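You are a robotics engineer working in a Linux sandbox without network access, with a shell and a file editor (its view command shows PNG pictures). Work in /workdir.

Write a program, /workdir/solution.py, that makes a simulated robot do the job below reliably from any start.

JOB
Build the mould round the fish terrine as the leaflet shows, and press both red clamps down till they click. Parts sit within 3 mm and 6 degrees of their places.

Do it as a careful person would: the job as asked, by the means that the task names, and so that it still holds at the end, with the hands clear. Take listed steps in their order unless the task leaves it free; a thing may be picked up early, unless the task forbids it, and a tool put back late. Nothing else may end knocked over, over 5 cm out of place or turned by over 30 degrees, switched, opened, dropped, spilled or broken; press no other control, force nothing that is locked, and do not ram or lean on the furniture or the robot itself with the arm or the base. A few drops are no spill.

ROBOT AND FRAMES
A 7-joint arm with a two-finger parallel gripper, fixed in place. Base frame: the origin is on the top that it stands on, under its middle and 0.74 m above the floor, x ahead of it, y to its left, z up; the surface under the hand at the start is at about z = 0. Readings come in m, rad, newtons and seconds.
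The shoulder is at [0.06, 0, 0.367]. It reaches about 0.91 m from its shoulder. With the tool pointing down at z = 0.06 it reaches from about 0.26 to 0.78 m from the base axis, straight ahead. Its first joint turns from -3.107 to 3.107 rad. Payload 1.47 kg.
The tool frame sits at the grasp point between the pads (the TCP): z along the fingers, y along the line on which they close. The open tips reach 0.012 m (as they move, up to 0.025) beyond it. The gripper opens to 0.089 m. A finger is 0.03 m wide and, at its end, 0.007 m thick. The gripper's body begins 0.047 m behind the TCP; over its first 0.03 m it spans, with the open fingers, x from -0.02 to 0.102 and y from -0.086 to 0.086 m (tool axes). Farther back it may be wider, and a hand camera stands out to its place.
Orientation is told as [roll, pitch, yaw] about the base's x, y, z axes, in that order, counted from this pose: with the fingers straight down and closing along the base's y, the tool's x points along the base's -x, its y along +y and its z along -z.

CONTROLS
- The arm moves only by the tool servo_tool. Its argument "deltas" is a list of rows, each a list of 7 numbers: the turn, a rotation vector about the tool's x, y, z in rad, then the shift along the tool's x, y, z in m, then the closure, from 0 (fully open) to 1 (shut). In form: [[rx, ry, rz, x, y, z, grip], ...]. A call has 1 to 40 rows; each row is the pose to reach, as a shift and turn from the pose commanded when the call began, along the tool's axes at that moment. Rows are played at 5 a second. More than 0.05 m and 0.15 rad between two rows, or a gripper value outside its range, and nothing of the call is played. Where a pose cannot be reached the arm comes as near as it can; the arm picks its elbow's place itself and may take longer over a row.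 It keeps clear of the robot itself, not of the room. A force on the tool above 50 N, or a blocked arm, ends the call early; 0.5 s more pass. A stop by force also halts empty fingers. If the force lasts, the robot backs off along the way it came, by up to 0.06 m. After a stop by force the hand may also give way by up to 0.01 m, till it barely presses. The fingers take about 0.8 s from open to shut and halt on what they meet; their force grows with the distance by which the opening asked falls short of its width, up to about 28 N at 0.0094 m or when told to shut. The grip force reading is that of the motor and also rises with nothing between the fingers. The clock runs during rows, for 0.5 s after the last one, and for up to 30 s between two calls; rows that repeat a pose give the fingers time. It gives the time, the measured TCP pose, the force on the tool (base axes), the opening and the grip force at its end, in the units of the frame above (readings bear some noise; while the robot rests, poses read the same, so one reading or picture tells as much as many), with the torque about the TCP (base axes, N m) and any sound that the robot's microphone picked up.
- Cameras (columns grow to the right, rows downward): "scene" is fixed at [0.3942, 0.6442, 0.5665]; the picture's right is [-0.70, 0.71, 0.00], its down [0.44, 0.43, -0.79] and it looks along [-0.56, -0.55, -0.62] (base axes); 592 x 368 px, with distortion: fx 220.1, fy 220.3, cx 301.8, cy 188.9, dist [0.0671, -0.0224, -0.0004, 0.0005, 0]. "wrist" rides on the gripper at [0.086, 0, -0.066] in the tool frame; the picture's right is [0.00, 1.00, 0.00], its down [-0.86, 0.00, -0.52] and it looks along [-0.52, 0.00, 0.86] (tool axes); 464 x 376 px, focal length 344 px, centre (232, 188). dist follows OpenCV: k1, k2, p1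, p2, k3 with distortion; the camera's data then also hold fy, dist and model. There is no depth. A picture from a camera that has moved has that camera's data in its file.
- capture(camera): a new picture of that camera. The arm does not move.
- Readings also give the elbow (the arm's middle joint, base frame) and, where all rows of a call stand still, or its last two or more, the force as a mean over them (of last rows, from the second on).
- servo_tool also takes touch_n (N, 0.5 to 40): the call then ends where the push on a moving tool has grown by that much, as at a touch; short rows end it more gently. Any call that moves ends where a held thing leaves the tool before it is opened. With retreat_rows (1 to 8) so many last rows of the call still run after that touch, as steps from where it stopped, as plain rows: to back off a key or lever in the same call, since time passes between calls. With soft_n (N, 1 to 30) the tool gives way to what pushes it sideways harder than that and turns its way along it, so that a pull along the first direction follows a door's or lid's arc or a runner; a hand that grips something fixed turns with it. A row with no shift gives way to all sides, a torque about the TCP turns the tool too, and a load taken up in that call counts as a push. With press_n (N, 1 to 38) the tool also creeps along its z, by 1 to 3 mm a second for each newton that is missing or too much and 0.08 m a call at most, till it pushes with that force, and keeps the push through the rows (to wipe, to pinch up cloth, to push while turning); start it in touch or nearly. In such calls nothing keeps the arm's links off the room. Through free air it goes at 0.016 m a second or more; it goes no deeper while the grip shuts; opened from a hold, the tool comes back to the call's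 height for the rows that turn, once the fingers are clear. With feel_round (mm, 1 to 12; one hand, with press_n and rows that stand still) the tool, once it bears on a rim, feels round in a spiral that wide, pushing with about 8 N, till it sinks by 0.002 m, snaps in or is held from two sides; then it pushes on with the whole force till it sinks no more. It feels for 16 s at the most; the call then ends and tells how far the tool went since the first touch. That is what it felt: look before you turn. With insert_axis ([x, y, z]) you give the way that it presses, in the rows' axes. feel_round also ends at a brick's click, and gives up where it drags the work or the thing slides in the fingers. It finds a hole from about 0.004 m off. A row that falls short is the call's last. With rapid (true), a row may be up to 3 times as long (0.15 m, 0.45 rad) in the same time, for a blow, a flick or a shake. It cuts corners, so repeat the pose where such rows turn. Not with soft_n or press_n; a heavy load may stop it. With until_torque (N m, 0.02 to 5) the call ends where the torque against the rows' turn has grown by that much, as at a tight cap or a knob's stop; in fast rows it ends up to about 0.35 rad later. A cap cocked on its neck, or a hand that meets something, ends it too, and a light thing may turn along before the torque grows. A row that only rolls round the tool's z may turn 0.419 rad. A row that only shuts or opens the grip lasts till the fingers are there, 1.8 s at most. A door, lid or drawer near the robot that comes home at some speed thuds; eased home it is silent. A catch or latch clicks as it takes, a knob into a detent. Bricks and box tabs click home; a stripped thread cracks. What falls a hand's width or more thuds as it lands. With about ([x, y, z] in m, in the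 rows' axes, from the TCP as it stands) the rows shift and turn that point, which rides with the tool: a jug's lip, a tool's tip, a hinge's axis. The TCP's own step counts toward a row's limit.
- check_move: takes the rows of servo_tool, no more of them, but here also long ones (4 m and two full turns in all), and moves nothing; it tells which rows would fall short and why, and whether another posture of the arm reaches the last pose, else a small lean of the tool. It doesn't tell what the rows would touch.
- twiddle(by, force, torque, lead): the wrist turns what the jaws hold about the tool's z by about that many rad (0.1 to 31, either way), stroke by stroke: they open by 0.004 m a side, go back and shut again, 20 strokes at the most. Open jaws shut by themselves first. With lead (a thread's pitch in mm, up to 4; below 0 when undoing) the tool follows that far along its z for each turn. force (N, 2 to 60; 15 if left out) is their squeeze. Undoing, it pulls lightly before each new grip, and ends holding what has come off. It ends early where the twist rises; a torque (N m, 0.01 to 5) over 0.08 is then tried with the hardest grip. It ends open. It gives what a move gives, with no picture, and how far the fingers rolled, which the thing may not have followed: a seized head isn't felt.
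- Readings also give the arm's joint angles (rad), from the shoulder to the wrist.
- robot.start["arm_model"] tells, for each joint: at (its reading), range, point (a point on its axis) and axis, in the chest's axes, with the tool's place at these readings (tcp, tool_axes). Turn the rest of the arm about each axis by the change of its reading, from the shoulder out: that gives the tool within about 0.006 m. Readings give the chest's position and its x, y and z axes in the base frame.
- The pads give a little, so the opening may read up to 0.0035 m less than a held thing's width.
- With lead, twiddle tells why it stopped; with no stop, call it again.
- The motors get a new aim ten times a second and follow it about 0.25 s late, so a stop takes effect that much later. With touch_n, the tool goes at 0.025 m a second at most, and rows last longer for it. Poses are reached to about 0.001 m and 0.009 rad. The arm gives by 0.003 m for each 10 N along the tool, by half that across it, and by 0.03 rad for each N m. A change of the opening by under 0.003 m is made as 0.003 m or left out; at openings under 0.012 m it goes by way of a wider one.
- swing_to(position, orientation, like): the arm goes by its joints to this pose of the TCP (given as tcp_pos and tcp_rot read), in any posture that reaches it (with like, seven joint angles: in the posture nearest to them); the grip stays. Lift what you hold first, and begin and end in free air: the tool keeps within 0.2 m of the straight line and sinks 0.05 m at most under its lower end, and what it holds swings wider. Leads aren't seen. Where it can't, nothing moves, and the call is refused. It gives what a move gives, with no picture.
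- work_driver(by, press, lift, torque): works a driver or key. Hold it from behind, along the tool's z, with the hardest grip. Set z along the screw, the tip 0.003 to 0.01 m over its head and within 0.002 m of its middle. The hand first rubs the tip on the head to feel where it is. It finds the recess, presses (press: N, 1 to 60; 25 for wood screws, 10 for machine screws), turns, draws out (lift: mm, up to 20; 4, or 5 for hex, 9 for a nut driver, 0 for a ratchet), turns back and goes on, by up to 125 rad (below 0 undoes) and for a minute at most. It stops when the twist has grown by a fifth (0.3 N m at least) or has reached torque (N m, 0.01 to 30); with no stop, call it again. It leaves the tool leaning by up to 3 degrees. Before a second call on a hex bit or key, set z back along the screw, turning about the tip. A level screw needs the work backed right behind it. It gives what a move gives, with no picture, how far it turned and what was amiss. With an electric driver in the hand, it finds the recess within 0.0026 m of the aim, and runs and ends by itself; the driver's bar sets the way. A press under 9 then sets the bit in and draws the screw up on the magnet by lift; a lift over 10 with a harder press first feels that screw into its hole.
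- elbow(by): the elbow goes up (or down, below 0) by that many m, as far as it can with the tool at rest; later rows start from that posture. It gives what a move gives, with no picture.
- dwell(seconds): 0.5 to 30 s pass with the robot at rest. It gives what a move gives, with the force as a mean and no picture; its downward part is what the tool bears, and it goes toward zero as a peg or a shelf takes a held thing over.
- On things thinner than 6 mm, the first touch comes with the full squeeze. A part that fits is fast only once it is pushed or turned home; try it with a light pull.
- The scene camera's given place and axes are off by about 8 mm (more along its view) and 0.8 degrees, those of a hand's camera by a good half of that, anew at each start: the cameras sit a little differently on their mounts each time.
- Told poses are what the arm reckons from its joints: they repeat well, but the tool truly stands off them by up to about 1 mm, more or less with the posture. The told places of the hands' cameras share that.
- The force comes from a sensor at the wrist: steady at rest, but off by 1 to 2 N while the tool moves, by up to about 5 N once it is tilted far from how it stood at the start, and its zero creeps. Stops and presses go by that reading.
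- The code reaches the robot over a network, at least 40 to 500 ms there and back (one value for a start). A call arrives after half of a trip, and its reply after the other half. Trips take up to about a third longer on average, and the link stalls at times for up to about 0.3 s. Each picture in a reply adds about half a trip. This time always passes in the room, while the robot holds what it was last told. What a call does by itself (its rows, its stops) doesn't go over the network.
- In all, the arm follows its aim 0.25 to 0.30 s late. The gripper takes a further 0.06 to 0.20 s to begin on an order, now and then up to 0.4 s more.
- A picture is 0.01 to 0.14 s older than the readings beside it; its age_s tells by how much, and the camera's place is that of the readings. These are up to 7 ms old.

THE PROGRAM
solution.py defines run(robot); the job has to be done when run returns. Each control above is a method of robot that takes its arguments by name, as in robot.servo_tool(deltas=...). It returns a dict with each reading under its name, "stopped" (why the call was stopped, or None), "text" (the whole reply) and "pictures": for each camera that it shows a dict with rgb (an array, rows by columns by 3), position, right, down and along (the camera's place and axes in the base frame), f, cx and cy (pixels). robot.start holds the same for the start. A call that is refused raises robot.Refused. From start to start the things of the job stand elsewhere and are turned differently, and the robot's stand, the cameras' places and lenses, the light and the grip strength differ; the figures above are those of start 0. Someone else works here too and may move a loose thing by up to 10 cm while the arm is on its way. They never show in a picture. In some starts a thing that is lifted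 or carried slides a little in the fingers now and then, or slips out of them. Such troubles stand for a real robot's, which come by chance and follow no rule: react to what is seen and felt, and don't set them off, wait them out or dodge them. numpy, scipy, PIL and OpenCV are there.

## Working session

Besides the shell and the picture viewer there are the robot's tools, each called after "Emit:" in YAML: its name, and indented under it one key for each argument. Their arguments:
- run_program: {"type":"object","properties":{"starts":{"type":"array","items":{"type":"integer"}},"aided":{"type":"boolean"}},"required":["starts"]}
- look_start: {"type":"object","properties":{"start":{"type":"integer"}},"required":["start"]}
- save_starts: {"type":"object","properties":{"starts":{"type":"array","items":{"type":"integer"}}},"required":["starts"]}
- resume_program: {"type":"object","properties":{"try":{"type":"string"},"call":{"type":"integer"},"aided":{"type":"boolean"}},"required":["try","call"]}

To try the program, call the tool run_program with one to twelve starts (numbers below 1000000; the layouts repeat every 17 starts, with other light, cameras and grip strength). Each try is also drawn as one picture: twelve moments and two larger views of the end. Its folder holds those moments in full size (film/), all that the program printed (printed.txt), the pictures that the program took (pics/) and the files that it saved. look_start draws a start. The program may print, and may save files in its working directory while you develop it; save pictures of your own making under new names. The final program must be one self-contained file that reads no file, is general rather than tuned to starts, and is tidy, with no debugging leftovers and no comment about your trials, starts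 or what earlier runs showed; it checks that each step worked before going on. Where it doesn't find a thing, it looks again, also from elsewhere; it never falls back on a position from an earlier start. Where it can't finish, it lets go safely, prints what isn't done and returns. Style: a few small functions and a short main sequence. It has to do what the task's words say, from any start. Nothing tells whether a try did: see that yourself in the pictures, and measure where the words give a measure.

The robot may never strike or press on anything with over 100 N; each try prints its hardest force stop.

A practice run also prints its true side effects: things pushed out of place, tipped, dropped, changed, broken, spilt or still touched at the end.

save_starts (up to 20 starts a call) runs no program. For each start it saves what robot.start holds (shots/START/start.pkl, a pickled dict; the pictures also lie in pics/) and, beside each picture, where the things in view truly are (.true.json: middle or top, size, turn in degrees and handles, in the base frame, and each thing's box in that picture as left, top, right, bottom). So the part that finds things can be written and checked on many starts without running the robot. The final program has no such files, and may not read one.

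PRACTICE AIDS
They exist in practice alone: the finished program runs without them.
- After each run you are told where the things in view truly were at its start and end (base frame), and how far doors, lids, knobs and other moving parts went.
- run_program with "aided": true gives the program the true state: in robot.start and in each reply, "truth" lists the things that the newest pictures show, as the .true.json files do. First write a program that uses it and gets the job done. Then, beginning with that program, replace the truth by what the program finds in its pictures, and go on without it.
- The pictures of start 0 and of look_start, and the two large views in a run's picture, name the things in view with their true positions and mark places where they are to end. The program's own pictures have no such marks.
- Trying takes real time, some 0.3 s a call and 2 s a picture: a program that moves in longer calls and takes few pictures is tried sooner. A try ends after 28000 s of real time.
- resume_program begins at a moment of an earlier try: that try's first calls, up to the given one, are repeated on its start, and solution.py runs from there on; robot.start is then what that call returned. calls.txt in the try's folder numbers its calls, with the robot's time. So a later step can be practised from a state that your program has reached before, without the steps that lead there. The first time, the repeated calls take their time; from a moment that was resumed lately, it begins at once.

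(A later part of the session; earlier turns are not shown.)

```bash
cd /workdir; ls; ls runs | tail; cat dev/p1_arm.py
```

```text
dev
pics
runs
shots
solution.py
start0
tools_montage.py
v
033_start17
033_start18
033_start19
033_start20
033_start21
033_start22
033_start23
033_start24
033_start25
033_start26
"""Builds the terrine mould: terrine, long plates, end plates, pressing board, clamps."""
from dataclasses import dataclass, replace
from itertools import product

import cv2
import numpy as np
from scipy.spatial.transform import Rotation


class Trouble(Exception):
    """A step did not work."""


# ---------------------------------------------------------------- poses (4 x 4)

def shift(x=0.0, y=0.0, z=0.0):
    pose = np.eye(4)
    pose[:3, 3] = x, y, z
    return pose


def turn(x=0.0, y=0.0, z=0.0):
    pose = np.eye(4)
    pose[:3, :3] = Rotation.from_rotvec([x, y, z]).as_matrix()
    return pose


def nudge(six):
    return shift(*six[:3]) @ turn(*six[3:])


def offset(a, b):
    """Shift and rotation vector from pose a to pose b, along a's axes."""
    step = inv(a) @ b
    return np.r_[step[:3, 3], Rotation.from_matrix(step[:3, :3]).as_rotvec()]


def apply(pose, points):
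    return points @ np.swapaxes(pose[..., :3, :3], -1, -2) + pose[..., None, :3, 3]


def at_height(pose, z):
    return shift(z=z - pose[2, 3]) @ pose


def heading(pose):
    return np.arctan2(pose[1, 0], pose[0, 0])


inv, norm = np.linalg.inv, np.linalg.norm
DOWN = turn(y=np.pi)                                    # fingers straight down
CAMERA_TILT = 0.542                                     # hand camera's axis from the tool's
CAMERA = shift(0.086, 0, -0.066) @ turn(y=-CAMERA_TILT) @ turn(z=np.pi / 2)
FULL_OPENING = 0.089


def tip_reach(opening):
    """How far the finger tips stand beyond the TCP."""
    return np.interp(opening, [0, 0.018, 0.036, 0.053, 0.071, 0.089],
                     [0.0245, 0.0253, 0.0244, 0.0221, 0.0183, 0.0123])


# ---------------------------------------------------------------- the arm

class Kinematics:
    """The arm's model, to choose postures clear of the joints' ends with the elbow up."""

    def __init__(self, start):
        model, chest = start["arm_model"], np.array(start["chest position"])
        self.at, self.range = np.array(model["at"]), np.array(model["range"])
        self.axes = model["axis"] / norm(model["axis"], axis=1, keepdims=True)
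        self.points = np.vstack([model["point"], model["tcp"]]) + chest
        self.tool = np.array(model["tool_axes"]).T
        self.shoulder = self.points[0]

    def forward(self, q):
        """Joint points (the TCP last), joint axes and tool axes for rows of joint angles."""
        rot = np.tile(np.eye(3), (len(q), 1, 1))
        points, axes = [np.tile(self.shoulder, (len(q), 1))], []
        for j, axis in enumerate(self.axes):
            axes.append(rot @ axis)
            rot = rot @ Rotation.from_rotvec(np.outer(q[:, j] - self.at[j], axis)).as_matrix()
            points.append(points[-1] + rot @ (self.points[j + 1] - self.points[j]))
        return np.stack(points, 1), np.stack(axes, 1), rot @ self.tool

    def follow(self, q, pose, rounds):
        """Moves rows of joint angles to the pose by least joint motion; also gives their miss."""
        for _ in range(rounds):
            points, axes, rot = self.forward(q)
            twist = Rotation.from_matrix(pose[:3, :3] @ rot.transpose(0, 2, 1)).as_rotvec()
            miss = np.c_[pose[:3, 3] - points[:, 7], 0.3 * twist]
            jac = np.concatenate([np.cross(axes, points[:, 7:] - points[:, :7]), 0.3 * axes], 2)
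            gram = jac.transpose(0, 2, 1) @ jac + 2e-5 * np.eye(6)
            step = (jac @ np.linalg.solve(gram, miss[..., None]))[..., 0]
            q = q + step / np.maximum(1, 2 * abs(step).max(1, keepdims=True))
        return q, norm(miss, axis=1)

    def strain(self, q):
        """Grows as joints near their ends and as the elbow stands out behind or sideways."""
        room = np.minimum(q - self.range[:, 0], self.range[:, 1] - q)
        room[:, 3] = np.minimum(2.5 * room[:, 3], q[:, 3] - 0.45)
        points = self.forward(q)[0] - self.shoulder
        ahead = points[:, 7, :2] / norm(points[:, 7, :2], axis=1, keepdims=True)
        elbow = points[:, 3, :2]
        astray = norm(elbow - ahead * np.maximum(0, (elbow * ahead).sum(1))[:, None], axis=1)
        return ((np.maximum(0, 0.5 - room) / 0.35) ** 4).sum(1) + (astray / 0.12) ** 4 + astray

    def plan(self, path, near):
        """The best joint angles to begin a path of poses with, and what the path costs."""
        bearing = np.arctan2(*(path[-1][:2, 3] - self.shoulder[:2])[::-1])
        q = np.array([[bearing - a, 0.2, a, 2.2, b, c, d] for a, (b, c), d in product(
            (0, -0.4, 0.4, -0.9, 0.9), ((0, 0.7), (-1.2, 0.3), (1.2, 0.3), (-1.2, -0.2), (1.2, -0.2)),
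            (-2, 0, 2))])
        q, worst = self.follow(q, path[-1], 20)
        q[:, 6] = (q[:, 6] + np.pi) % (2 * np.pi) - np.pi
        cost, travel = self.strain(q), 0
        for a, b in zip(path[::-1], path[-2::-1]):
            for part in (0.25, 0.5, 0.75, 1):
                before, (q, miss) = q, self.follow(q, a @ nudge(part * offset(a, b)), 5)
                cost, worst = np.maximum(cost, self.strain(q)), np.maximum(worst, miss)
                travel = travel + abs(q - before).max(1)
        cost += 1e3 * (worst > 0.001) + 0.3 * travel + 0.1 * abs(q[:, 4]) + 0.02 * abs(q - near).sum(1)
        return q[cost.argmin()], cost.min()


class Arm:
    """Moves the tool and keeps track of the pose last commanded."""

    def __init__(self, robot):
        self.robot, self.model = robot, Kinematics(robot.start)
        self.opening, self.heard = FULL_OPENING, ""
        self.note(robot.start)
        self.aim = self.pose

    def note(self, reply):
        self.reply = reply
        rot = np.eye(4)
        rot[:3, :3] = Rotation.from_euler("xyz", reply["tcp_rot"]).as_matrix()
        self.pose = shift(*reply["tcp_pos"]) @ rot @ DOWN
        self.joints = np.array(reply["joint angles"])
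        self.heard += str(reply.get("heard", ""))
        return reply

    def row(self, pose):
        six = offset(self.aim, pose)
        return [*map(float, six[3:]), *map(float, six[:3]), float(1 - self.opening / FULL_OPENING)]

    def move(self, pose, speed=0.1, **options):
        """Goes straight to the pose; False if the move ends early or falls short."""
        six = offset(self.aim, pose)
        count = int(np.clip(5 * max(norm(six[:3]) / speed, norm(six[3:]) / 0.4) + 1, 1, 38))
        rows = [self.row(self.aim @ nudge(six * k / count)) for k in range(1, count + 1)]
        stopped = self.note(self.robot.servo_tool(deltas=rows + rows[-1:], **options))["stopped"]
        arrived = not stopped and norm((self.pose - pose)[:3, 3]) < 0.008
        self.aim = pose if arrived and "press_n" not in options else self.pose
        return arrived

    def swing(self, pose, joints=None):
        """Goes by the joints, through free air; False if the arm doesn't get there."""
        if joints is None:
            joints = self.model.plan([pose], self.joints)[0]
        angles = Rotation.from_matrix((pose @ DOWN)[:3, :3]).as_euler("xyz")
        try:
            reply = self.robot.swing_to(position=pose[:3, 3].tolist(), orientation=angles.tolist(), like=joints.tolist())
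        except self.robot.Refused:
            return False
        stopped = self.note(reply)["stopped"]
        self.aim = self.pose if stopped else pose
        return not stopped

    def reaches(self, pose):
        """Whether the robot's own body leaves room for the hand at this pose."""
        text = self.robot.check_move(deltas=[self.row(pose)])["text"]
        return "fall short" not in text or "another posture" in text

    def jaws(self, opening):
        self.opening = opening
        return self.note(self.robot.servo_tool(deltas=[self.row(self.aim)] * 4))["opening"]

    def push(self, newtons):
        self.note(self.robot.servo_tool(deltas=[self.row(self.aim)] * 10, press_n=newtons))
        self.aim = self.pose
```

```bash
cd /workdir; cat dev/p2_eye.py
```

```text
# ---------------------------------------------------------------- what things look like

# Hue (OpenCV's 0 to 180), its tolerance, and the ranges of saturation and value.
COLOURS = dict(green=(46, 20, (30, 255), (35, 255)), wood=(16, 7, (55, 255), (45, 255)),
               red=(0, 7, (85, 255), (40, 255)), blue=(107, 10, (65, 255), (35, 255)),
               black=(0, 90, (0, 110), (0, 115)), steel=(0, 90, (0, 62), (45, 255)))
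AXES = np.eye(3)


def box_edges(middle, size, radius=0.0):
    """Rows of (point, direction, normal, normal, radius) along the rounded edges of a box."""
    half, rows = np.array(size) / 2 - radius, []
    for along, s, t in product(range(3), (-1, 1), (-1, 1)):
        a, b = s * AXES[(along + 1) % 3], t * AXES[(along + 2) % 3]
        count = round(1.4 * np.sqrt(half[along] / 0.0005))
        rows += [np.r_[middle + (a + b + AXES[along] * ((2 * k + 1) / count - 1)) * half,
                       AXES[along], a, b, radius] for k in range(count)]
    return rows


def ring_edges(middle, radius, count=12):
    """The same rows round the top rim of an upright cylinder."""
    outward = [np.array([np.cos(a), np.sin(a), 0]) for a in np.arange(count) * 2 * np.pi / count]
    return [np.r_[middle + radius * out, np.cross(AXES[2], out), AXES[2], out, 0] for out in outward]


def spaced(half, count=1):
    """Even steps from -half to half, the middle one first."""
    return sorted(np.linspace(-half, half, 2 * count + 1), key=abs)


def spots(colour, xs, ys, zs):
    return [(colour, point) for point in product(xs, ys, zs)]


def table_round(length, width):
    return (spots("blue", spaced(0.45 * length, 2), (-width / 2 - 0.011, width / 2 + 0.011), [0.012])
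            + spots("blue", (-length / 2 - 0.011, length / 2 + 0.011), spaced(0.4 * width), [0.012]))


class Shape:
    """A thing as boxes, edges and coloured spots: x along it, z up, the origin under its middle."""

    def __init__(self, name, boxes, paint, sharp=lambda x, y, z: True, rings=(), sure=0.25):
        self.name, self.boxes = name, boxes
        self.sure = sure                                # a rating that other things don't reach by chance
        self.edges = np.array([row for box in boxes for row in box_edges(*box) if sharp(*abs(row[:3]))]
                              + [row for ring in rings for row in ring_edges(*ring)])
        self.colours = np.array([list(COLOURS).index(colour) for colour, _ in paint])
        self.spots = np.array([point for _, point in paint], float)
        self.half = np.max([np.add(np.abs(box[0]), np.divide(box[1], 2)) for box in boxes], axis=0)
        self.head, self.middle = shift(z=self.edges[:, 2].max() - 0.007), shift(z=self.half[2] / 2)

    def moved(self, poses, nudges):
        """The poses after shifts and turns about a point just under the thing's top."""
        return poses @ self.head @ nudges @ inv(self.head)

    def covers(self, pose):
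        return [(pose @ shift(*box[0]), np.array(box[1])) for box in self.boxes]


def plate(name, length, colour, slot_x, mouth_z, sure):
    ear = length / 2 - slot_x - 0.0027
    pieces = (0, 2 * slot_x - 0.0054), ((length - ear) / 2, ear), ((ear - length) / 2, ear)
    return Shape(name, [((x, 0, 0.033), (size, 0.004, 0.066)) for x, size in pieces],
                 spots(colour, spaced(0.4 * length, 2), [0], (0.042, 0.022, 0.06)),
                 lambda x, y, z: abs(x - slot_x) > 0.003 or abs(z - mouth_z) < 0.032, sure=sure)


def rack(name, length, width):
    return Shape(name, [((0, 0, 0.006), (length, width, 0.012), 0.0015)],
                 spots("steel", spaced(0.44 * length), (-0.44 * width, 0.44 * width), [0.004])
                 + table_round(length, width),
                 lambda x, y, z: z > 0.01 and (x < 0.43 * length or y < 0.43 * width))


SLAB, PLINTH = ((0, 0, 0.008), (0.219, 0.129, 0.0156), 0.001), ((0, 0, 0.0215), (0.1608, 0.0553, 0.01), 0.0005)
SOCKETS = [(socket, 0.0085) for socket in product((-0.05, 0.05), (-0.052, 0.052), [0.032])]
BASE_PAINT = spots("steel", spaced(0.1, 2), spaced(0.055), [0.016]) + table_round(0.22, 0.13)
BARE_BASE = Shape("mould base", [SLAB, PLINTH], BASE_PAINT, lambda x, y, z: z > 0.0255 or 0.0145 < z < 0.015, SOCKETS)
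BASE = Shape("mould base", [SLAB], BASE_PAINT, lambda x, y, z: z > 0.0145, SOCKETS)
TRAY, DRAINER = rack("tray", 0.25, 0.27), rack("drainer", 0.25, 0.23)
TERRINE = Shape("terrine", [((0, 0, 0.025), (0.157, 0.0526, 0.05), 0.0045), ((0, 0, 0.025), (0.157, 0.047, 0.0446))],
                spots("green", spaced(0.07, 3), spaced(0.018), [0.05]), lambda x, y, z: z > 0.0454 and (x > 0.078 or x < 0.073 and y < 0.023))
LONG_PLATE = plate("long plate", 0.194, "steel", 0.084, 0.066, sure=0.47)
END_PLATE = plate("end plate", 0.092, "black", 0.031, 0, sure=0.38)
BOARD = Shape("pressing board", [((0, 0, 0.005), (0.16, 0.055, 0.01), 0.001),
                                 ((0, 0, 0.023), (0.024, 0.024, 0.026), 0.012)],
              spots("wood", spaced(0.072, 3), (-0.02, 0.02), [0.01]), lambda x, y, z: z < 0.01)
CLAMP = Shape("clamp", [((0, 0, 0.086), (0.1215, 0.0136, 0.014), 0.0022)]
              + [((x, 0, 0.04), (0.006, 0.006, 0.079), 0.0029) for x in (-0.052, 0.052)],
              spots("red", spaced(0.054, 4), [0], [0.088]), lambda x, y, z: not 0.062 < z < 0.08)


def finger_covers(tool, opening):
    """Boxes round the two fingers."""
    tip = tip_reach(opening)
    return [(tool @ shift(0, sign * (opening + thick) / 2, (end - 0.03) / 2), np.array([wide, thick, end + 0.03]))
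            for wide, thick, end in ((0.032, 0.009, tip + 0.001), (0.036, 0.02, tip - 0.022), (0.04, 0.043, tip - 0.036))
            for sign in (-1, 1)]


# ---------------------------------------------------------------- finding things in pictures

RANDOM = np.random.default_rng(0)


class View:
    """A picture of the hand camera, with its colours and its distances to edges by direction."""

    def __init__(self, picture, fingers):
        self.fingers, self.told = fingers, shift(*picture["position"])
        self.told[:3, :3] = Rotation.from_matrix(
            np.column_stack([picture["right"], picture["down"], picture["along"]])).as_matrix()
        self.focus, self.middle = picture["f"], np.array([picture["cx"], picture["cy"]]) - 0.5
        self.rgb = picture["rgb"].astype(np.float32)
        smooth = cv2.GaussianBlur(picture["rgb"], (0, 0), 0.9)
        h, s, v = cv2.split(cv2.cvtColor(smooth, cv2.COLOR_RGB2HSV).astype(int))
        self.colours = np.array([(abs((h - hue + 90) % 180 - 90) <= width) & (s >= s0) & (s <= s1)
                                 & (v >= v0) & (v <= v1) for hue, width, (s0, s1), (v0, v1) in COLOURS.values()])
        dx, dy = (cv2.Sobel(smooth, cv2.CV_32F, *d) for d in ((1, 0), (0, 1)))
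        across = 0.5 * np.arctan2((2 * dx * dy).sum(2), (dx * dx - dy * dy).sum(2))
        edges = cv2.Canny(smooth, 18, 36, L2gradient=True) > 0
        self.distance = np.array([cv2.distanceTransform(
            np.uint8(~(edges & (abs(np.cos(across - a)) < 0.3))), cv2.DIST_L2, 3) for a in np.arange(12) * np.pi / 12])

    def set_up(self, mount, covers=()):
        """Takes up the camera's true place on its mount, and how deep it sees past the covers."""
        self.camera = self.told @ mount
        height, width = self.rgb.shape[:2]
        rays = np.array([*(np.mgrid[0.5:height:2, 0.5:width:2][::-1] - self.middle[:, None, None]) / self.focus])
        rays = np.float32([*rays, np.ones_like(rays[0])])
        depth = np.full(rays.shape[1:], 9.0)
        for pose, size in [*self.fingers, *covers]:
            local = inv(pose) @ self.camera
            ends = (np.outer((-0.5, 0.5), size) - local[:3, 3])[..., None, None] / (np.tensordot(local[:3, :3], rays, 1) + 1e-9)
            enter, leave = ends.min(0).max(0), ends.max(0).min(0)
            depth = np.where((enter > 0) & (enter < leave), np.minimum(depth, enter - 0.002), depth)
        self.depth = cv2.resize(cv2.erode(depth, np.ones((3, 3))), (width, height), interpolation=cv2.INTER_NEAREST)
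        self.depth[:3] = self.depth[-3:] = self.depth[:, :3] = self.depth[:, -3:] = 0
        return self

    def pixels(self, points):
        return points[..., :2] / np.maximum(points[..., 2:], 0.01) * self.focus + self.middle

    def sees(self, points):
        """The nearest row and column of points in the camera's frame, and whether they show."""
        pixels = self.pixels(points)
        u, v = (np.clip(pixels[..., k] + 0.5, 0, self.depth.shape[1 - k] - 1).astype(int) for k in (0, 1))
        return v, u, (points[..., 2] > 0.01) & (points[..., 2] < self.depth[v, u])

    def outline(self, edges, poses):
        """Edges at these poses: points in the camera's frame, directions in the picture, which face it."""
        local = (inv(self.camera) @ poses).astype(np.float32)
        point, along, a, b, radius = np.split(edges.astype(np.float32), (3, 6, 9, 12), 1)
        sight = -local[..., None, :3, 3] @ local[..., :3, :3] - point
        front_a, front_b = (np.einsum("...k,...k", sight, normal)[..., None] for normal in (a, b))
        bulge = (a * abs(front_b) + b * abs(front_a)) / (np.hypot(front_a, front_b) + 1e-9)
        point, along = apply(local, point + radius * bulge), along @ np.swapaxes(local[..., :3, :3], -1, -2)
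        facing = (front_a * front_b < 0) | ((front_a > 0) & (radius < 0.0015))
        return point, along[..., :2] * point[..., 2:] - point[..., :2] * along[..., 2:], facing[..., 0]

    def match(self, shape, pose, reach):
        """The shape's edges that show, where the picture has each, its normal and its contrast."""
        points, along, shows = self.outline(shape.edges, pose)
        shows &= self.sees(points)[2]
        at, along = self.pixels(points[shows]), along[shows] / norm(along[shows], axis=1, keepdims=True)
        normal, steps = along[:, ::-1] * (1, -1), np.arange(-reach - 1, reach + 1.1, 0.25)
        if not len(at):
            return shape.edges[shows], at, normal, at[:, 0]
        line = at[:, None] + steps[:, None] * normal[:, None]
        profile = sum(cv2.remap(self.rgb, np.float32(line + k * along[:, None]), None, cv2.INTER_CUBIC,
                                borderMode=cv2.BORDER_REPLICATE) for k in (-2, -1, 0, 1, 2)) / 5
        slope, steps = norm(profile[:, 6:] - profile[:, :-6], axis=2), steps[4:-4]
        left, mid, right = slope[:, :-2], slope[:, 1:-1], slope[:, 2:]
        peaks = np.sqrt(mid) * (mid > left) * (mid >= right)
        best = np.arange(len(at)), (peaks * np.exp(-0.5 * (steps / reach) ** 2)).argmax(1)
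        fine = 0.125 * (left - right)[best] / np.minimum((left - 2 * mid + right)[best], -1e-6)
        found = at + (steps[best[1]] + fine.clip(-0.25, 0.25))[:, None] * normal
        return shape.edges[shows], found, normal, peaks[best] ** 2


def rate(views, shape, poses, blur):
    """How well each pose fits the views (0 to 1), with edges up to blur metres off; what is hidden counts a little."""
    edges = shape.edges[np.linspace(0, len(shape.edges) - 1, int(np.clip(0.4 / blur, 50, 150))).astype(int)]
    hits = edge_count = painted = spot_count = 0
    for view in views:
        points, along, facing = view.outline(edges, poses)
        v, u, shows = view.sees(points)
        direction = np.rint(np.arctan2(along[..., 1], along[..., 0]) * 12 / np.pi).astype(int) % 12
        reach = 1.5 + blur * view.focus / np.maximum(points[..., 2], 0.1)
        hits = hits + (np.maximum(0, 1 - view.distance[direction, v, u] / reach) * (facing & shows)).sum(1)
        edge_count = edge_count + (facing * np.where(shows, 1, 0.15)).sum(1)
        v, u, shows = view.sees(apply(inv(view.camera) @ poses, shape.spots))
        painted = painted + (view.colours[shape.colours, v, u] & shows).sum(1)
        spot_count = spot_count + np.where(shows, 1, 0.1).sum(1)
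    return hits / edge_count * np.minimum(1, 1.25 * painted / spot_count) ** 2


def scatter(shape, poses, spread, count):
    """Poses at random within the spread (three shifts, three turns) of the given ones."""
    six = RANDOM.uniform(-1, 1, (count, 6)) * spread
    nudges = np.tile(np.eye(4), (count, 1, 1))
    nudges[:, :3, 3], nudges[:, :3, :3] = six[:, :3], Rotation.from_rotvec(six[:, 3:]).as_matrix()
    return shape.moved(poses[np.arange(count) % len(poses)], nudges)


def guesses(views, shape, near, radius, attitudes):
    """Poses in these attitudes round a place, wherever the pictures show the shape's colours."""
    steps = np.arange(-radius, radius, 0.008)
    places = np.array([shift(*near[:2, 3] + (x, y)) for x in steps for y in steps if np.hypot(x, y) < radius])
    found = []
    for angle, attitude in product(np.arange(18) * np.pi / 18, attitudes):
        poses, painted, seen = places @ turn(z=angle) @ attitude, 0, 0
        for view in views:
            v, u, shows = view.sees(apply(inv(view.camera) @ poses, shape.spots[::2]))
            painted, seen = painted + (view.colours[shape.colours[::2], v, u] & shows).sum(1), seen + shows.sum(1)
        found.append(poses[painted > 0.5 * seen + 1])
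    return np.concatenate(found)


def search(views, shape, poses, spread):
    """Narrows many poses down to the few that fit the views best."""
    for scale, keep in ((1, 200), (0.6, 60), (0.35, 20), (0.2, 8), (0.1, 3)):
        ratings = np.concatenate([rate(views, shape, poses[k:k + 1000], 0.008 * scale)
                                  for k in range(0, len(poses), 1000)])
        order = np.argsort(-ratings)
        cells = np.unique(np.rint(poses[order, :3, 3] / (0.008 * scale)), axis=0, return_index=True)[1]
        best = poses[order[np.sort(cells)[:keep]]]
        poses = np.concatenate([best, scatter(shape, best, spread * scale, 800 + 10 * len(best))])
    return best


def refine(views, shape, pose, give, play=(0,) * 6):
    """Fits the shape's edges to the views, as far as give lets its pose and play the camera's mount.

    Gives the pose and the change of the mount.
    """
    give = np.r_[give, play]
    x, free = np.zeros(12), np.flatnonzero(give)

    def seen_as(view, y):
        return view.camera @ inv(view.camera @ nudge(y[6:])) @ shape.moved(pose, nudge(y[:6]))

    def misses(y, found):
        return np.concatenate([((view.pixels(view.outline(edges, seen_as(view, y))[0]) - at) * normal).sum(1)
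                               for view, (edges, at, normal, _) in zip(views, found)])

    for reach in (6, 4, 3, 2, 2):
        found = [view.match(shape, seen_as(view, x), reach) for view in views]
        contrast, miss = np.concatenate([f[3] for f in found]), misses(x, found)
        slopes = np.array([(misses(x + 5e-4 * np.eye(12)[k], found) - miss) / 5e-4 * give[k] for k in free]).T
        for _ in range(4):
            weight = (contrast > 8) * np.minimum(1, contrast / 40) / (1 + (4 * miss / reach) ** 2) / 2
            step = -np.linalg.solve(slopes.T * weight @ slopes + np.eye(len(free)),
                                    slopes.T @ (weight * miss) + x[free] / give[free])
            x[free] += step * give[free]
            miss = miss + slopes @ step
    return shape.moved(pose, nudge(x[:6])), nudge(x[6:])


def fit(views, shape, poses, give):
    """The best of these poses once refined, and its rating."""
    poses = np.array([refine(views, shape, pose, give)[0] for pose in poses])
    ratings = rate(views, shape, poses, 0.001)
    return poses[ratings.argmax()], ratings.max()


LEVEL = np.array([0.006, 0.006, 0, 0, 0, 0.1])          # how a guess at a thing standing level may be off
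ASKEW = np.array([0.006, 0.006, 0.012, 0.12, 0.12, 0.1])
FALLEN = np.array([0.008, 0.012, 0.008, 0.3, 0.12, 0.15])


def tumbled(shape):
    """Attitudes in which a thing may lie after a fall: flat, leaning, or standing on something."""
    upright = shape.half[2] / 2
    lying = (1.57, 0.008), (1.57, 0.022), (1.57, 0.088), (1.15, 0.025), (1.15, 0.04), (0.6, upright + 0.005)
    return ([shift(z=z) @ turn(x=sign * roll) @ inv(shape.middle) for roll, z in lying for sign in (1, -1)]
            + [shift(z=z) for z in (0.002, 0.014, 0.026, 0.08)])


def find(views, shape, *trials):
    """Tries (poses, spread, rating needed); a later trial counts only if it fits clearly better. Gives a pose or None."""
    best, bar = None, 0
    for poses, spread, needed in trials:
        if len(poses) and bar < 0.85:
            pose, rating = fit(views, shape, search(views, shape, np.array(poses), spread), spread)
            if rating > max(needed, bar):
                best, bar = pose, 1.15 * rating + 0.02
    return best
```

```bash
cd /workdir; sed -n 1,260p dev/p3_job.py
```

```text
# ---------------------------------------------------------------- the parts and how to hold them

REST = 0.004                                            # floor of the tray and of the drainer
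CARRY = 0.135                                           # underside of a part on its way
ALOFT = 0.3                                             # the empty hand on its way
CLAMP_TOP = 0.111                                       # a clamp standing in its sockets, before the click
MOST_ROLL = 0.8                                         # of the hand, taking a part that leans
CROSSWISE, REVERSED = turn(z=np.pi / 2), turn(z=np.pi)
LEDGE = shift(0, 0.072, REST)                           # the outer holders, in the drainer's frame
HOLDERS = np.array([(side * x, row + y, 0.02) for side, x, row, y
                    in product((-1, 1), (0.036, 0.05, 0.064), (-0.072, 0, 0.072), (-0.007, 0.007))])


@dataclass
class Grip:
    tips: np.ndarray            # between the finger tips, in the part's frame: z toward the hand, y across
    width: float                # what lies between the pads
    wide: float                 # opening with which the fingers come in round it
    squeeze: float = 0.0        # opening asked for to hold it
    stance: str = "standing"    # of the part that it is for; else "leaning" or "lying"

    def grasp(self, flip=0.0, lean=0.0):
        """The tool's pose in the part's frame, leaning about the middle of the pads' touch."""
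        return (self.tips @ shift(z=0.01) @ turn(z=flip) @ turn(y=lean)
                @ DOWN @ shift(z=0.01 - tip_reach(self.width)))

    def room(self, tool):
        """Boxes round the hand and round the fingers, open and shut."""
        return [(tool @ shift(0.04, 0, -0.135), np.array([0.16, 0.18, 0.2])),
                *finger_covers(tool, self.wide), *finger_covers(tool, self.width)]

    def above(self, floor, tool):
        """The tool's pose, raised until the fingers keep clear of a floor."""
        reach = max(abs(tool[2, :3]) @ (0.015, gap / 2 + 0.007, tip_reach(gap)) for gap in (self.wide, self.width))
        return at_height(tool, max(tool[2, 3], floor + reach))


@dataclass
class Part:
    shape: Shape
    seats: list                 # its places, in the base's frame
    grip: Grip
    clear: float                # height over its seat down to which nothing is in its way
    play: float                 # how far from its seat it may end
    touch: float = 3.0          # force at which lowering it stops
    lead_in: float = 0.004      # from this far above its goal it finds its seat by itself
    slack: tuple = ()           # how it can slide in the fingers (three shifts, three turns)
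    span: float = 0.0           # lying flat, it is taken across so much of its height
    floor: float = 0.0          # in the mould, the finger tips stay above this


PARTS = [
    Part(TERRINE, [shift(z=0.026)], Grip(shift(z=0.016), width=0.053, wide=0.066, squeeze=0.0503),
         clear=0.025, play=0.002, lead_in=0.006, slack=(0.015, 0.001, 0.035, 0, 0.5, 0)),
    Part(LONG_PLATE, [shift(0, y, 0.016) for y in (0.0313, -0.0313)],
         Grip(shift(z=0.046), width=0.004, wide=0.03), clear=0.078, play=0.002, span=0.066, floor=0.0775),
    Part(END_PLATE, [shift(x, 0, 0.016) @ CROSSWISE for x in (0.084, -0.084)],
         Grip(shift(z=0.042), width=0.004, wide=0.03),
         clear=0.085, play=0.003, touch=5, lead_in=0.008, span=0.066, floor=0.0775),
    Part(BOARD, [shift(z=0.076)], Grip(shift(z=0.016) @ CROSSWISE, width=0.024, wide=0.045),
         clear=0.025, play=0.0025, slack=(0.001, 0.0005, 0.008, 0.1, 0, 0.15)),
    Part(CLAMP, [shift(x, 0, 0.018) @ CROSSWISE for x in (0.05, -0.05)],
         Grip(shift(z=0.072), width=0.014, wide=0.04), clear=0.03, play=0.003, touch=8, lead_in=0.009,
         slack=(0, 0.001, 0.008, 0.07, 0, 0), span=0.022, floor=0.088),
]


class Mishap(Trouble):
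    """A part was missed or has left the fingers; it can be looked for and taken again."""


def eased(pose):
    """The pose, drawn toward the distance from the shoulder at which the arm moves freely."""
    out = pose[:2, 3] - (0.06, 0)
    return shift(*out / norm(out) * np.clip(np.clip(norm(out), 0.3, 0.6) - norm(out), -0.12, 0.12)) @ pose


def level(pose):
    return shift(*pose[:3, 3]) @ turn(z=heading(pose))


def roll_of(pose):
    return np.arctan2(pose[2, 1], pose[2, 2])


def facing(pose, like):
    """The same pose of a symmetric part, turned end for end if that is nearer to the other."""
    return pose if pose[:3, 0] @ like[:3, 0] > 0 else pose @ REVERSED


def squared(shape, grip, pose):
    """The pose to which the closing fingers bring a part that rocks on its feet or leans far over."""
    roll = roll_of(pose)
    if grip.stance == "leaning":
        return shape.moved(pose, turn(x=min(0, MOST_ROLL - roll)))
    return pose @ turn(x=-roll) if abs(roll) < 0.15 else pose


def caution(pose):
    """Options for moving near a part: by touch, where it has fallen among other things."""
    return {} if abs(roll_of(pose)) < 0.3 else {"touch_n": 10}


def lookouts(tool):
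    """Poses on the way to a grasp: one aloft, and two from which the camera sees the part's two sides."""
    tool = tool @ turn(x=-np.arctan(tool[2, 1] / tool[2, 2]))
    place = shift(*tool[:3, 3])
    return [eased(at_height(tool, ALOFT))] + [
        place @ turn(z=angle) @ inv(place) @ tool @ shift(x=0.035, z=-0.115) for angle in (-0.5, 0.5)]


# ---------------------------------------------------------------- the job

class Bench:
    """The arm, and what it knows of the things in front of it."""

    def __init__(self, robot):
        self.robot, self.arm = robot, Arm(robot)
        self.mount = np.eye(4)
        self.base = self.tray = self.drainer = None
        self.loose, self.built = [], []                 # (shape, pose) and (shape, seat)
        self.snags = []                                 # points at which the fingers met something
        self.pulled = False                             # whether the tray has been drawn back
        self.taken_at = None                            # the tool's pose where it took what it holds

    # looking

    def things(self):
        return self.loose + [(shape, self.base @ seat) for shape, seat in self.built]

    def in_mould(self, pose):
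        return all(abs((inv(self.base) @ pose)[:2, 3]) < BASE.half[:2])

    def covers(self, *more):
        return [box for shape, pose in [*self.things(), *more] for box in shape.covers(pose)]

    def look(self):
        picture = self.robot.capture(camera="wrist")["pictures"]["wrist"]
        return View(picture, finger_covers(self.arm.pose, self.arm.reply["opening"])).set_up(self.mount, self.covers())

    def look_down(self, pose, z, angle):
        """Looks from above a place, with the hand turned by an angle from facing away from the arm."""
        x, y = pose[:2, 3]
        self.arm.swing(shift(x, y, z) @ turn(z=np.arctan2(y, x - 0.06) + np.pi + angle) @ DOWN)
        return self.look()

    def look_round(self, pose):
        self.rise()
        return [self.look_down(eased(pose), 0.37, angle) for angle in np.linspace(-2.6, 2.6, 6)]

    def seek(self, shape, near, radius, views=None, height=REST, fallen=False):
        """Finds a thing in these views, else looks round for it, also from other places."""
        for angle, wider in ((0, 1), (0.4, 1.6), (-0.4, 1.6)):
            views = views or self.look_round(turn(z=angle) @ near)
            views = [view.set_up(self.mount, self.covers()) for view in views]
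            trials = [(guesses(views, shape, near, wider * radius, [shift(z=height)]), LEVEL, shape.sure if fallen else 0.25)]
            if fallen:
                trials.append((guesses(views, shape, near, wider * radius, tumbled(shape)), FALLEN, shape.sure))
            pose, views = find(views, shape, *trials), None
            if pose is not None:
                return pose
        raise Trouble(f"the {shape.name} is not to be seen")

    def calibrate(self):
        """Finds the base and, by it, the camera's true place on its mount; gives views round the base."""
        views = self.look_round(self.arm.pose)
        self.base = self.seek(BARE_BASE, self.arm.pose, 0.55, views, height=0)
        around = self.look_round(self.base)
        self.base = self.seek(BARE_BASE, self.base, 0.12, around, height=0)
        views += around + [self.look_down(eased(turn(z=angle / 10) @ self.base), 0.23, angle)
                           for angle in (1.6, 0.8, 0, -0.8, -1.6)]
        for _ in range(4):
            views = [view.set_up(self.mount) for view in views]
            self.base, change = refine(views, BARE_BASE, self.base, 2 * LEVEL, [0.006] * 3 + [0.01] * 3)
            self.mount = self.mount @ change
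        return around

    def survey(self):
        """Finds the base and the loose parts."""
        views = self.calibrate()
        for shape in (TERRINE, BOARD, CLAMP, CLAMP):
            self.loose.append((shape, self.seek(shape, self.base, 0.5, views)))
        self.tray = self.seek(TRAY, self.loose[1][1], 0.06, views, height=0)
        drainer = self.seek(DRAINER, self.base, 0.5, views, height=0)
        views = self.look_round(drainer)
        for shape in (END_PLATE, END_PLATE, LONG_PLATE, LONG_PLATE):
            self.loose.append((shape, self.seek(shape, drainer, 0.11, views)))
        side = sum((inv(drainer) @ pose)[1, 3] for _, pose in self.loose[-2:])
        self.drainer = drainer if side > 0 else drainer @ REVERSED

    def track_racks(self):
        """Measures the tray and the drainer anew."""
        self.tray = self.seek(TRAY, self.tray, 0.12, height=0)
        self.drainer = facing(self.seek(DRAINER, self.drainer, 0.12, height=0), self.drainer)

    def track_base(self, views, *more):
        """Measures the base anew, as far as it shows past the parts."""
        views = [view.set_up(self.mount, self.covers(*more)) for view in views]
        if sum(len(view.match(BASE, self.base, 2)[0]) for view in views) > 30:
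            pose, rating = fit(views, BASE, [self.base], LEVEL / 3)
            if rating < 0.12:
                pose = find(views, BASE, (guesses(views, BASE, self.base, 0.12, [shift()]), LEVEL, 0.25))
            self.base = self.base if pose is None else facing(pose, self.base)

    def examine(self, shape, guess, tool, height):
        """Measures a part from both sides; gives its pose (None if it isn't there) and the views."""
        views = []
        for lookout in lookouts(tool)[1:]:
            self.arm.move(lookout, **caution(guess))
            if not views:
                self.arm.jaws(FULL_OPENING)
            views.append(self.look())
        nearby = scatter(shape, guess[None], ASKEW * (5, 5, 1, 1, 1, 3), 5000)
        return find(views, shape, ([at_height(level(guess), height)], LEVEL / 2, 0.33), ([guess], ASKEW / 2, 0.33),
                    (nearby, ASKEW, shape.sure + 0.06)), views

    def in_hand(self, view, part, grasp):
        """The pose of the part that the fingers hold."""
        meant, slack = self.arm.pose @ inv(grasp), np.array(part.slack)
        if not part.slack:
            return meant
        slack[3] += 100 * max(0, self.arm.reply["opening"] - part.grip.width - 0.001)       # held corner to corner
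        slid = scatter(part.shape, meant[None], slack, 6000)
        slid = slid[(slid @ part.shape.head)[:, 2, 3] < (meant @ part.shape.head)[2, 3] + 0.003]
        pose = find([view.set_up(self.mount)], part.shape,
                    ([meant], np.minimum(slack, ASKEW / 10), 0.25), (slid, slack / 6, 0.25))
        return meant if pose is None else pose

    # planning

    def crowding(self, boxes):
        """How many points of other things lie in these boxes."""
        things = [*self.things(), (BARE_BASE, self.base), (TRAY, self.tray), (DRAINER, self.drainer)]
        points = np.vstack([apply(pose, shape.edges[:, :3]) for shape, pose in things]
                           + [apply(self.drainer, HOLDERS)] + self.snags)
        return sum((abs(apply(inv(pose), points)) < size / 2 + 0.001).all(1).sum() for pose, size in boxes)

    def propped(self, shape):
        """Where a part lies with its top raised on the drainer's holders, for a finger to get under it."""
        return self.drainer @ LEDGE @ shift(0, -0.009, 0.019 + shape.half[1]) @ turn(x=1.36) @ inv(shape.head)

    def grip_for(self, part, pose):
        """The grip that suits the way a part stands, leans or lies, where the fingers have most room."""
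        roll, top = abs(roll_of(pose)), part.shape.half[2]
        if roll < 0.3 or not part.span:
            return part.grip
        leaning = Grip(shift(z=top - 0.016), part.grip.width, part.grip.width + 0.016, stance="leaning")
        if norm((pose - self.propped(part.shape))[:3, 3]) < 0.02 and (pose @ part.shape.head)[2, 3] > 0.019:
            return leaning
        lying = Grip(shift(0, -0.005, top - part.span / 2) @ turn(x=-np.pi / 2), part.span, part.span + 0.01, stance="lying")
        grips = [replace(grip, tips=shift(x=along * part.shape.half[0]) @ grip.tips) for along in (0, 0.3, -0.3, 0.6, -0.6)
                 for grip in [leaning] * int(roll < 1.1) + [lying] * int(roll > 0.7)]
        return min(grips, key=lambda grip: self.crowding(grip.room(squared(part.shape, grip, pose) @ grip.grasp())))

    def ways(self, part, grip, pose, goals):
        """Ways to hold a part and move it to a goal, the easiest for the arm first: (joints, grasp, goal)."""
        ways, lifted = [], at_height(pose, CARRY)
        for flip, lean, goal in product((0, np.pi), (0, -0.15, 0.15, -0.3, 0.3), goals):
```

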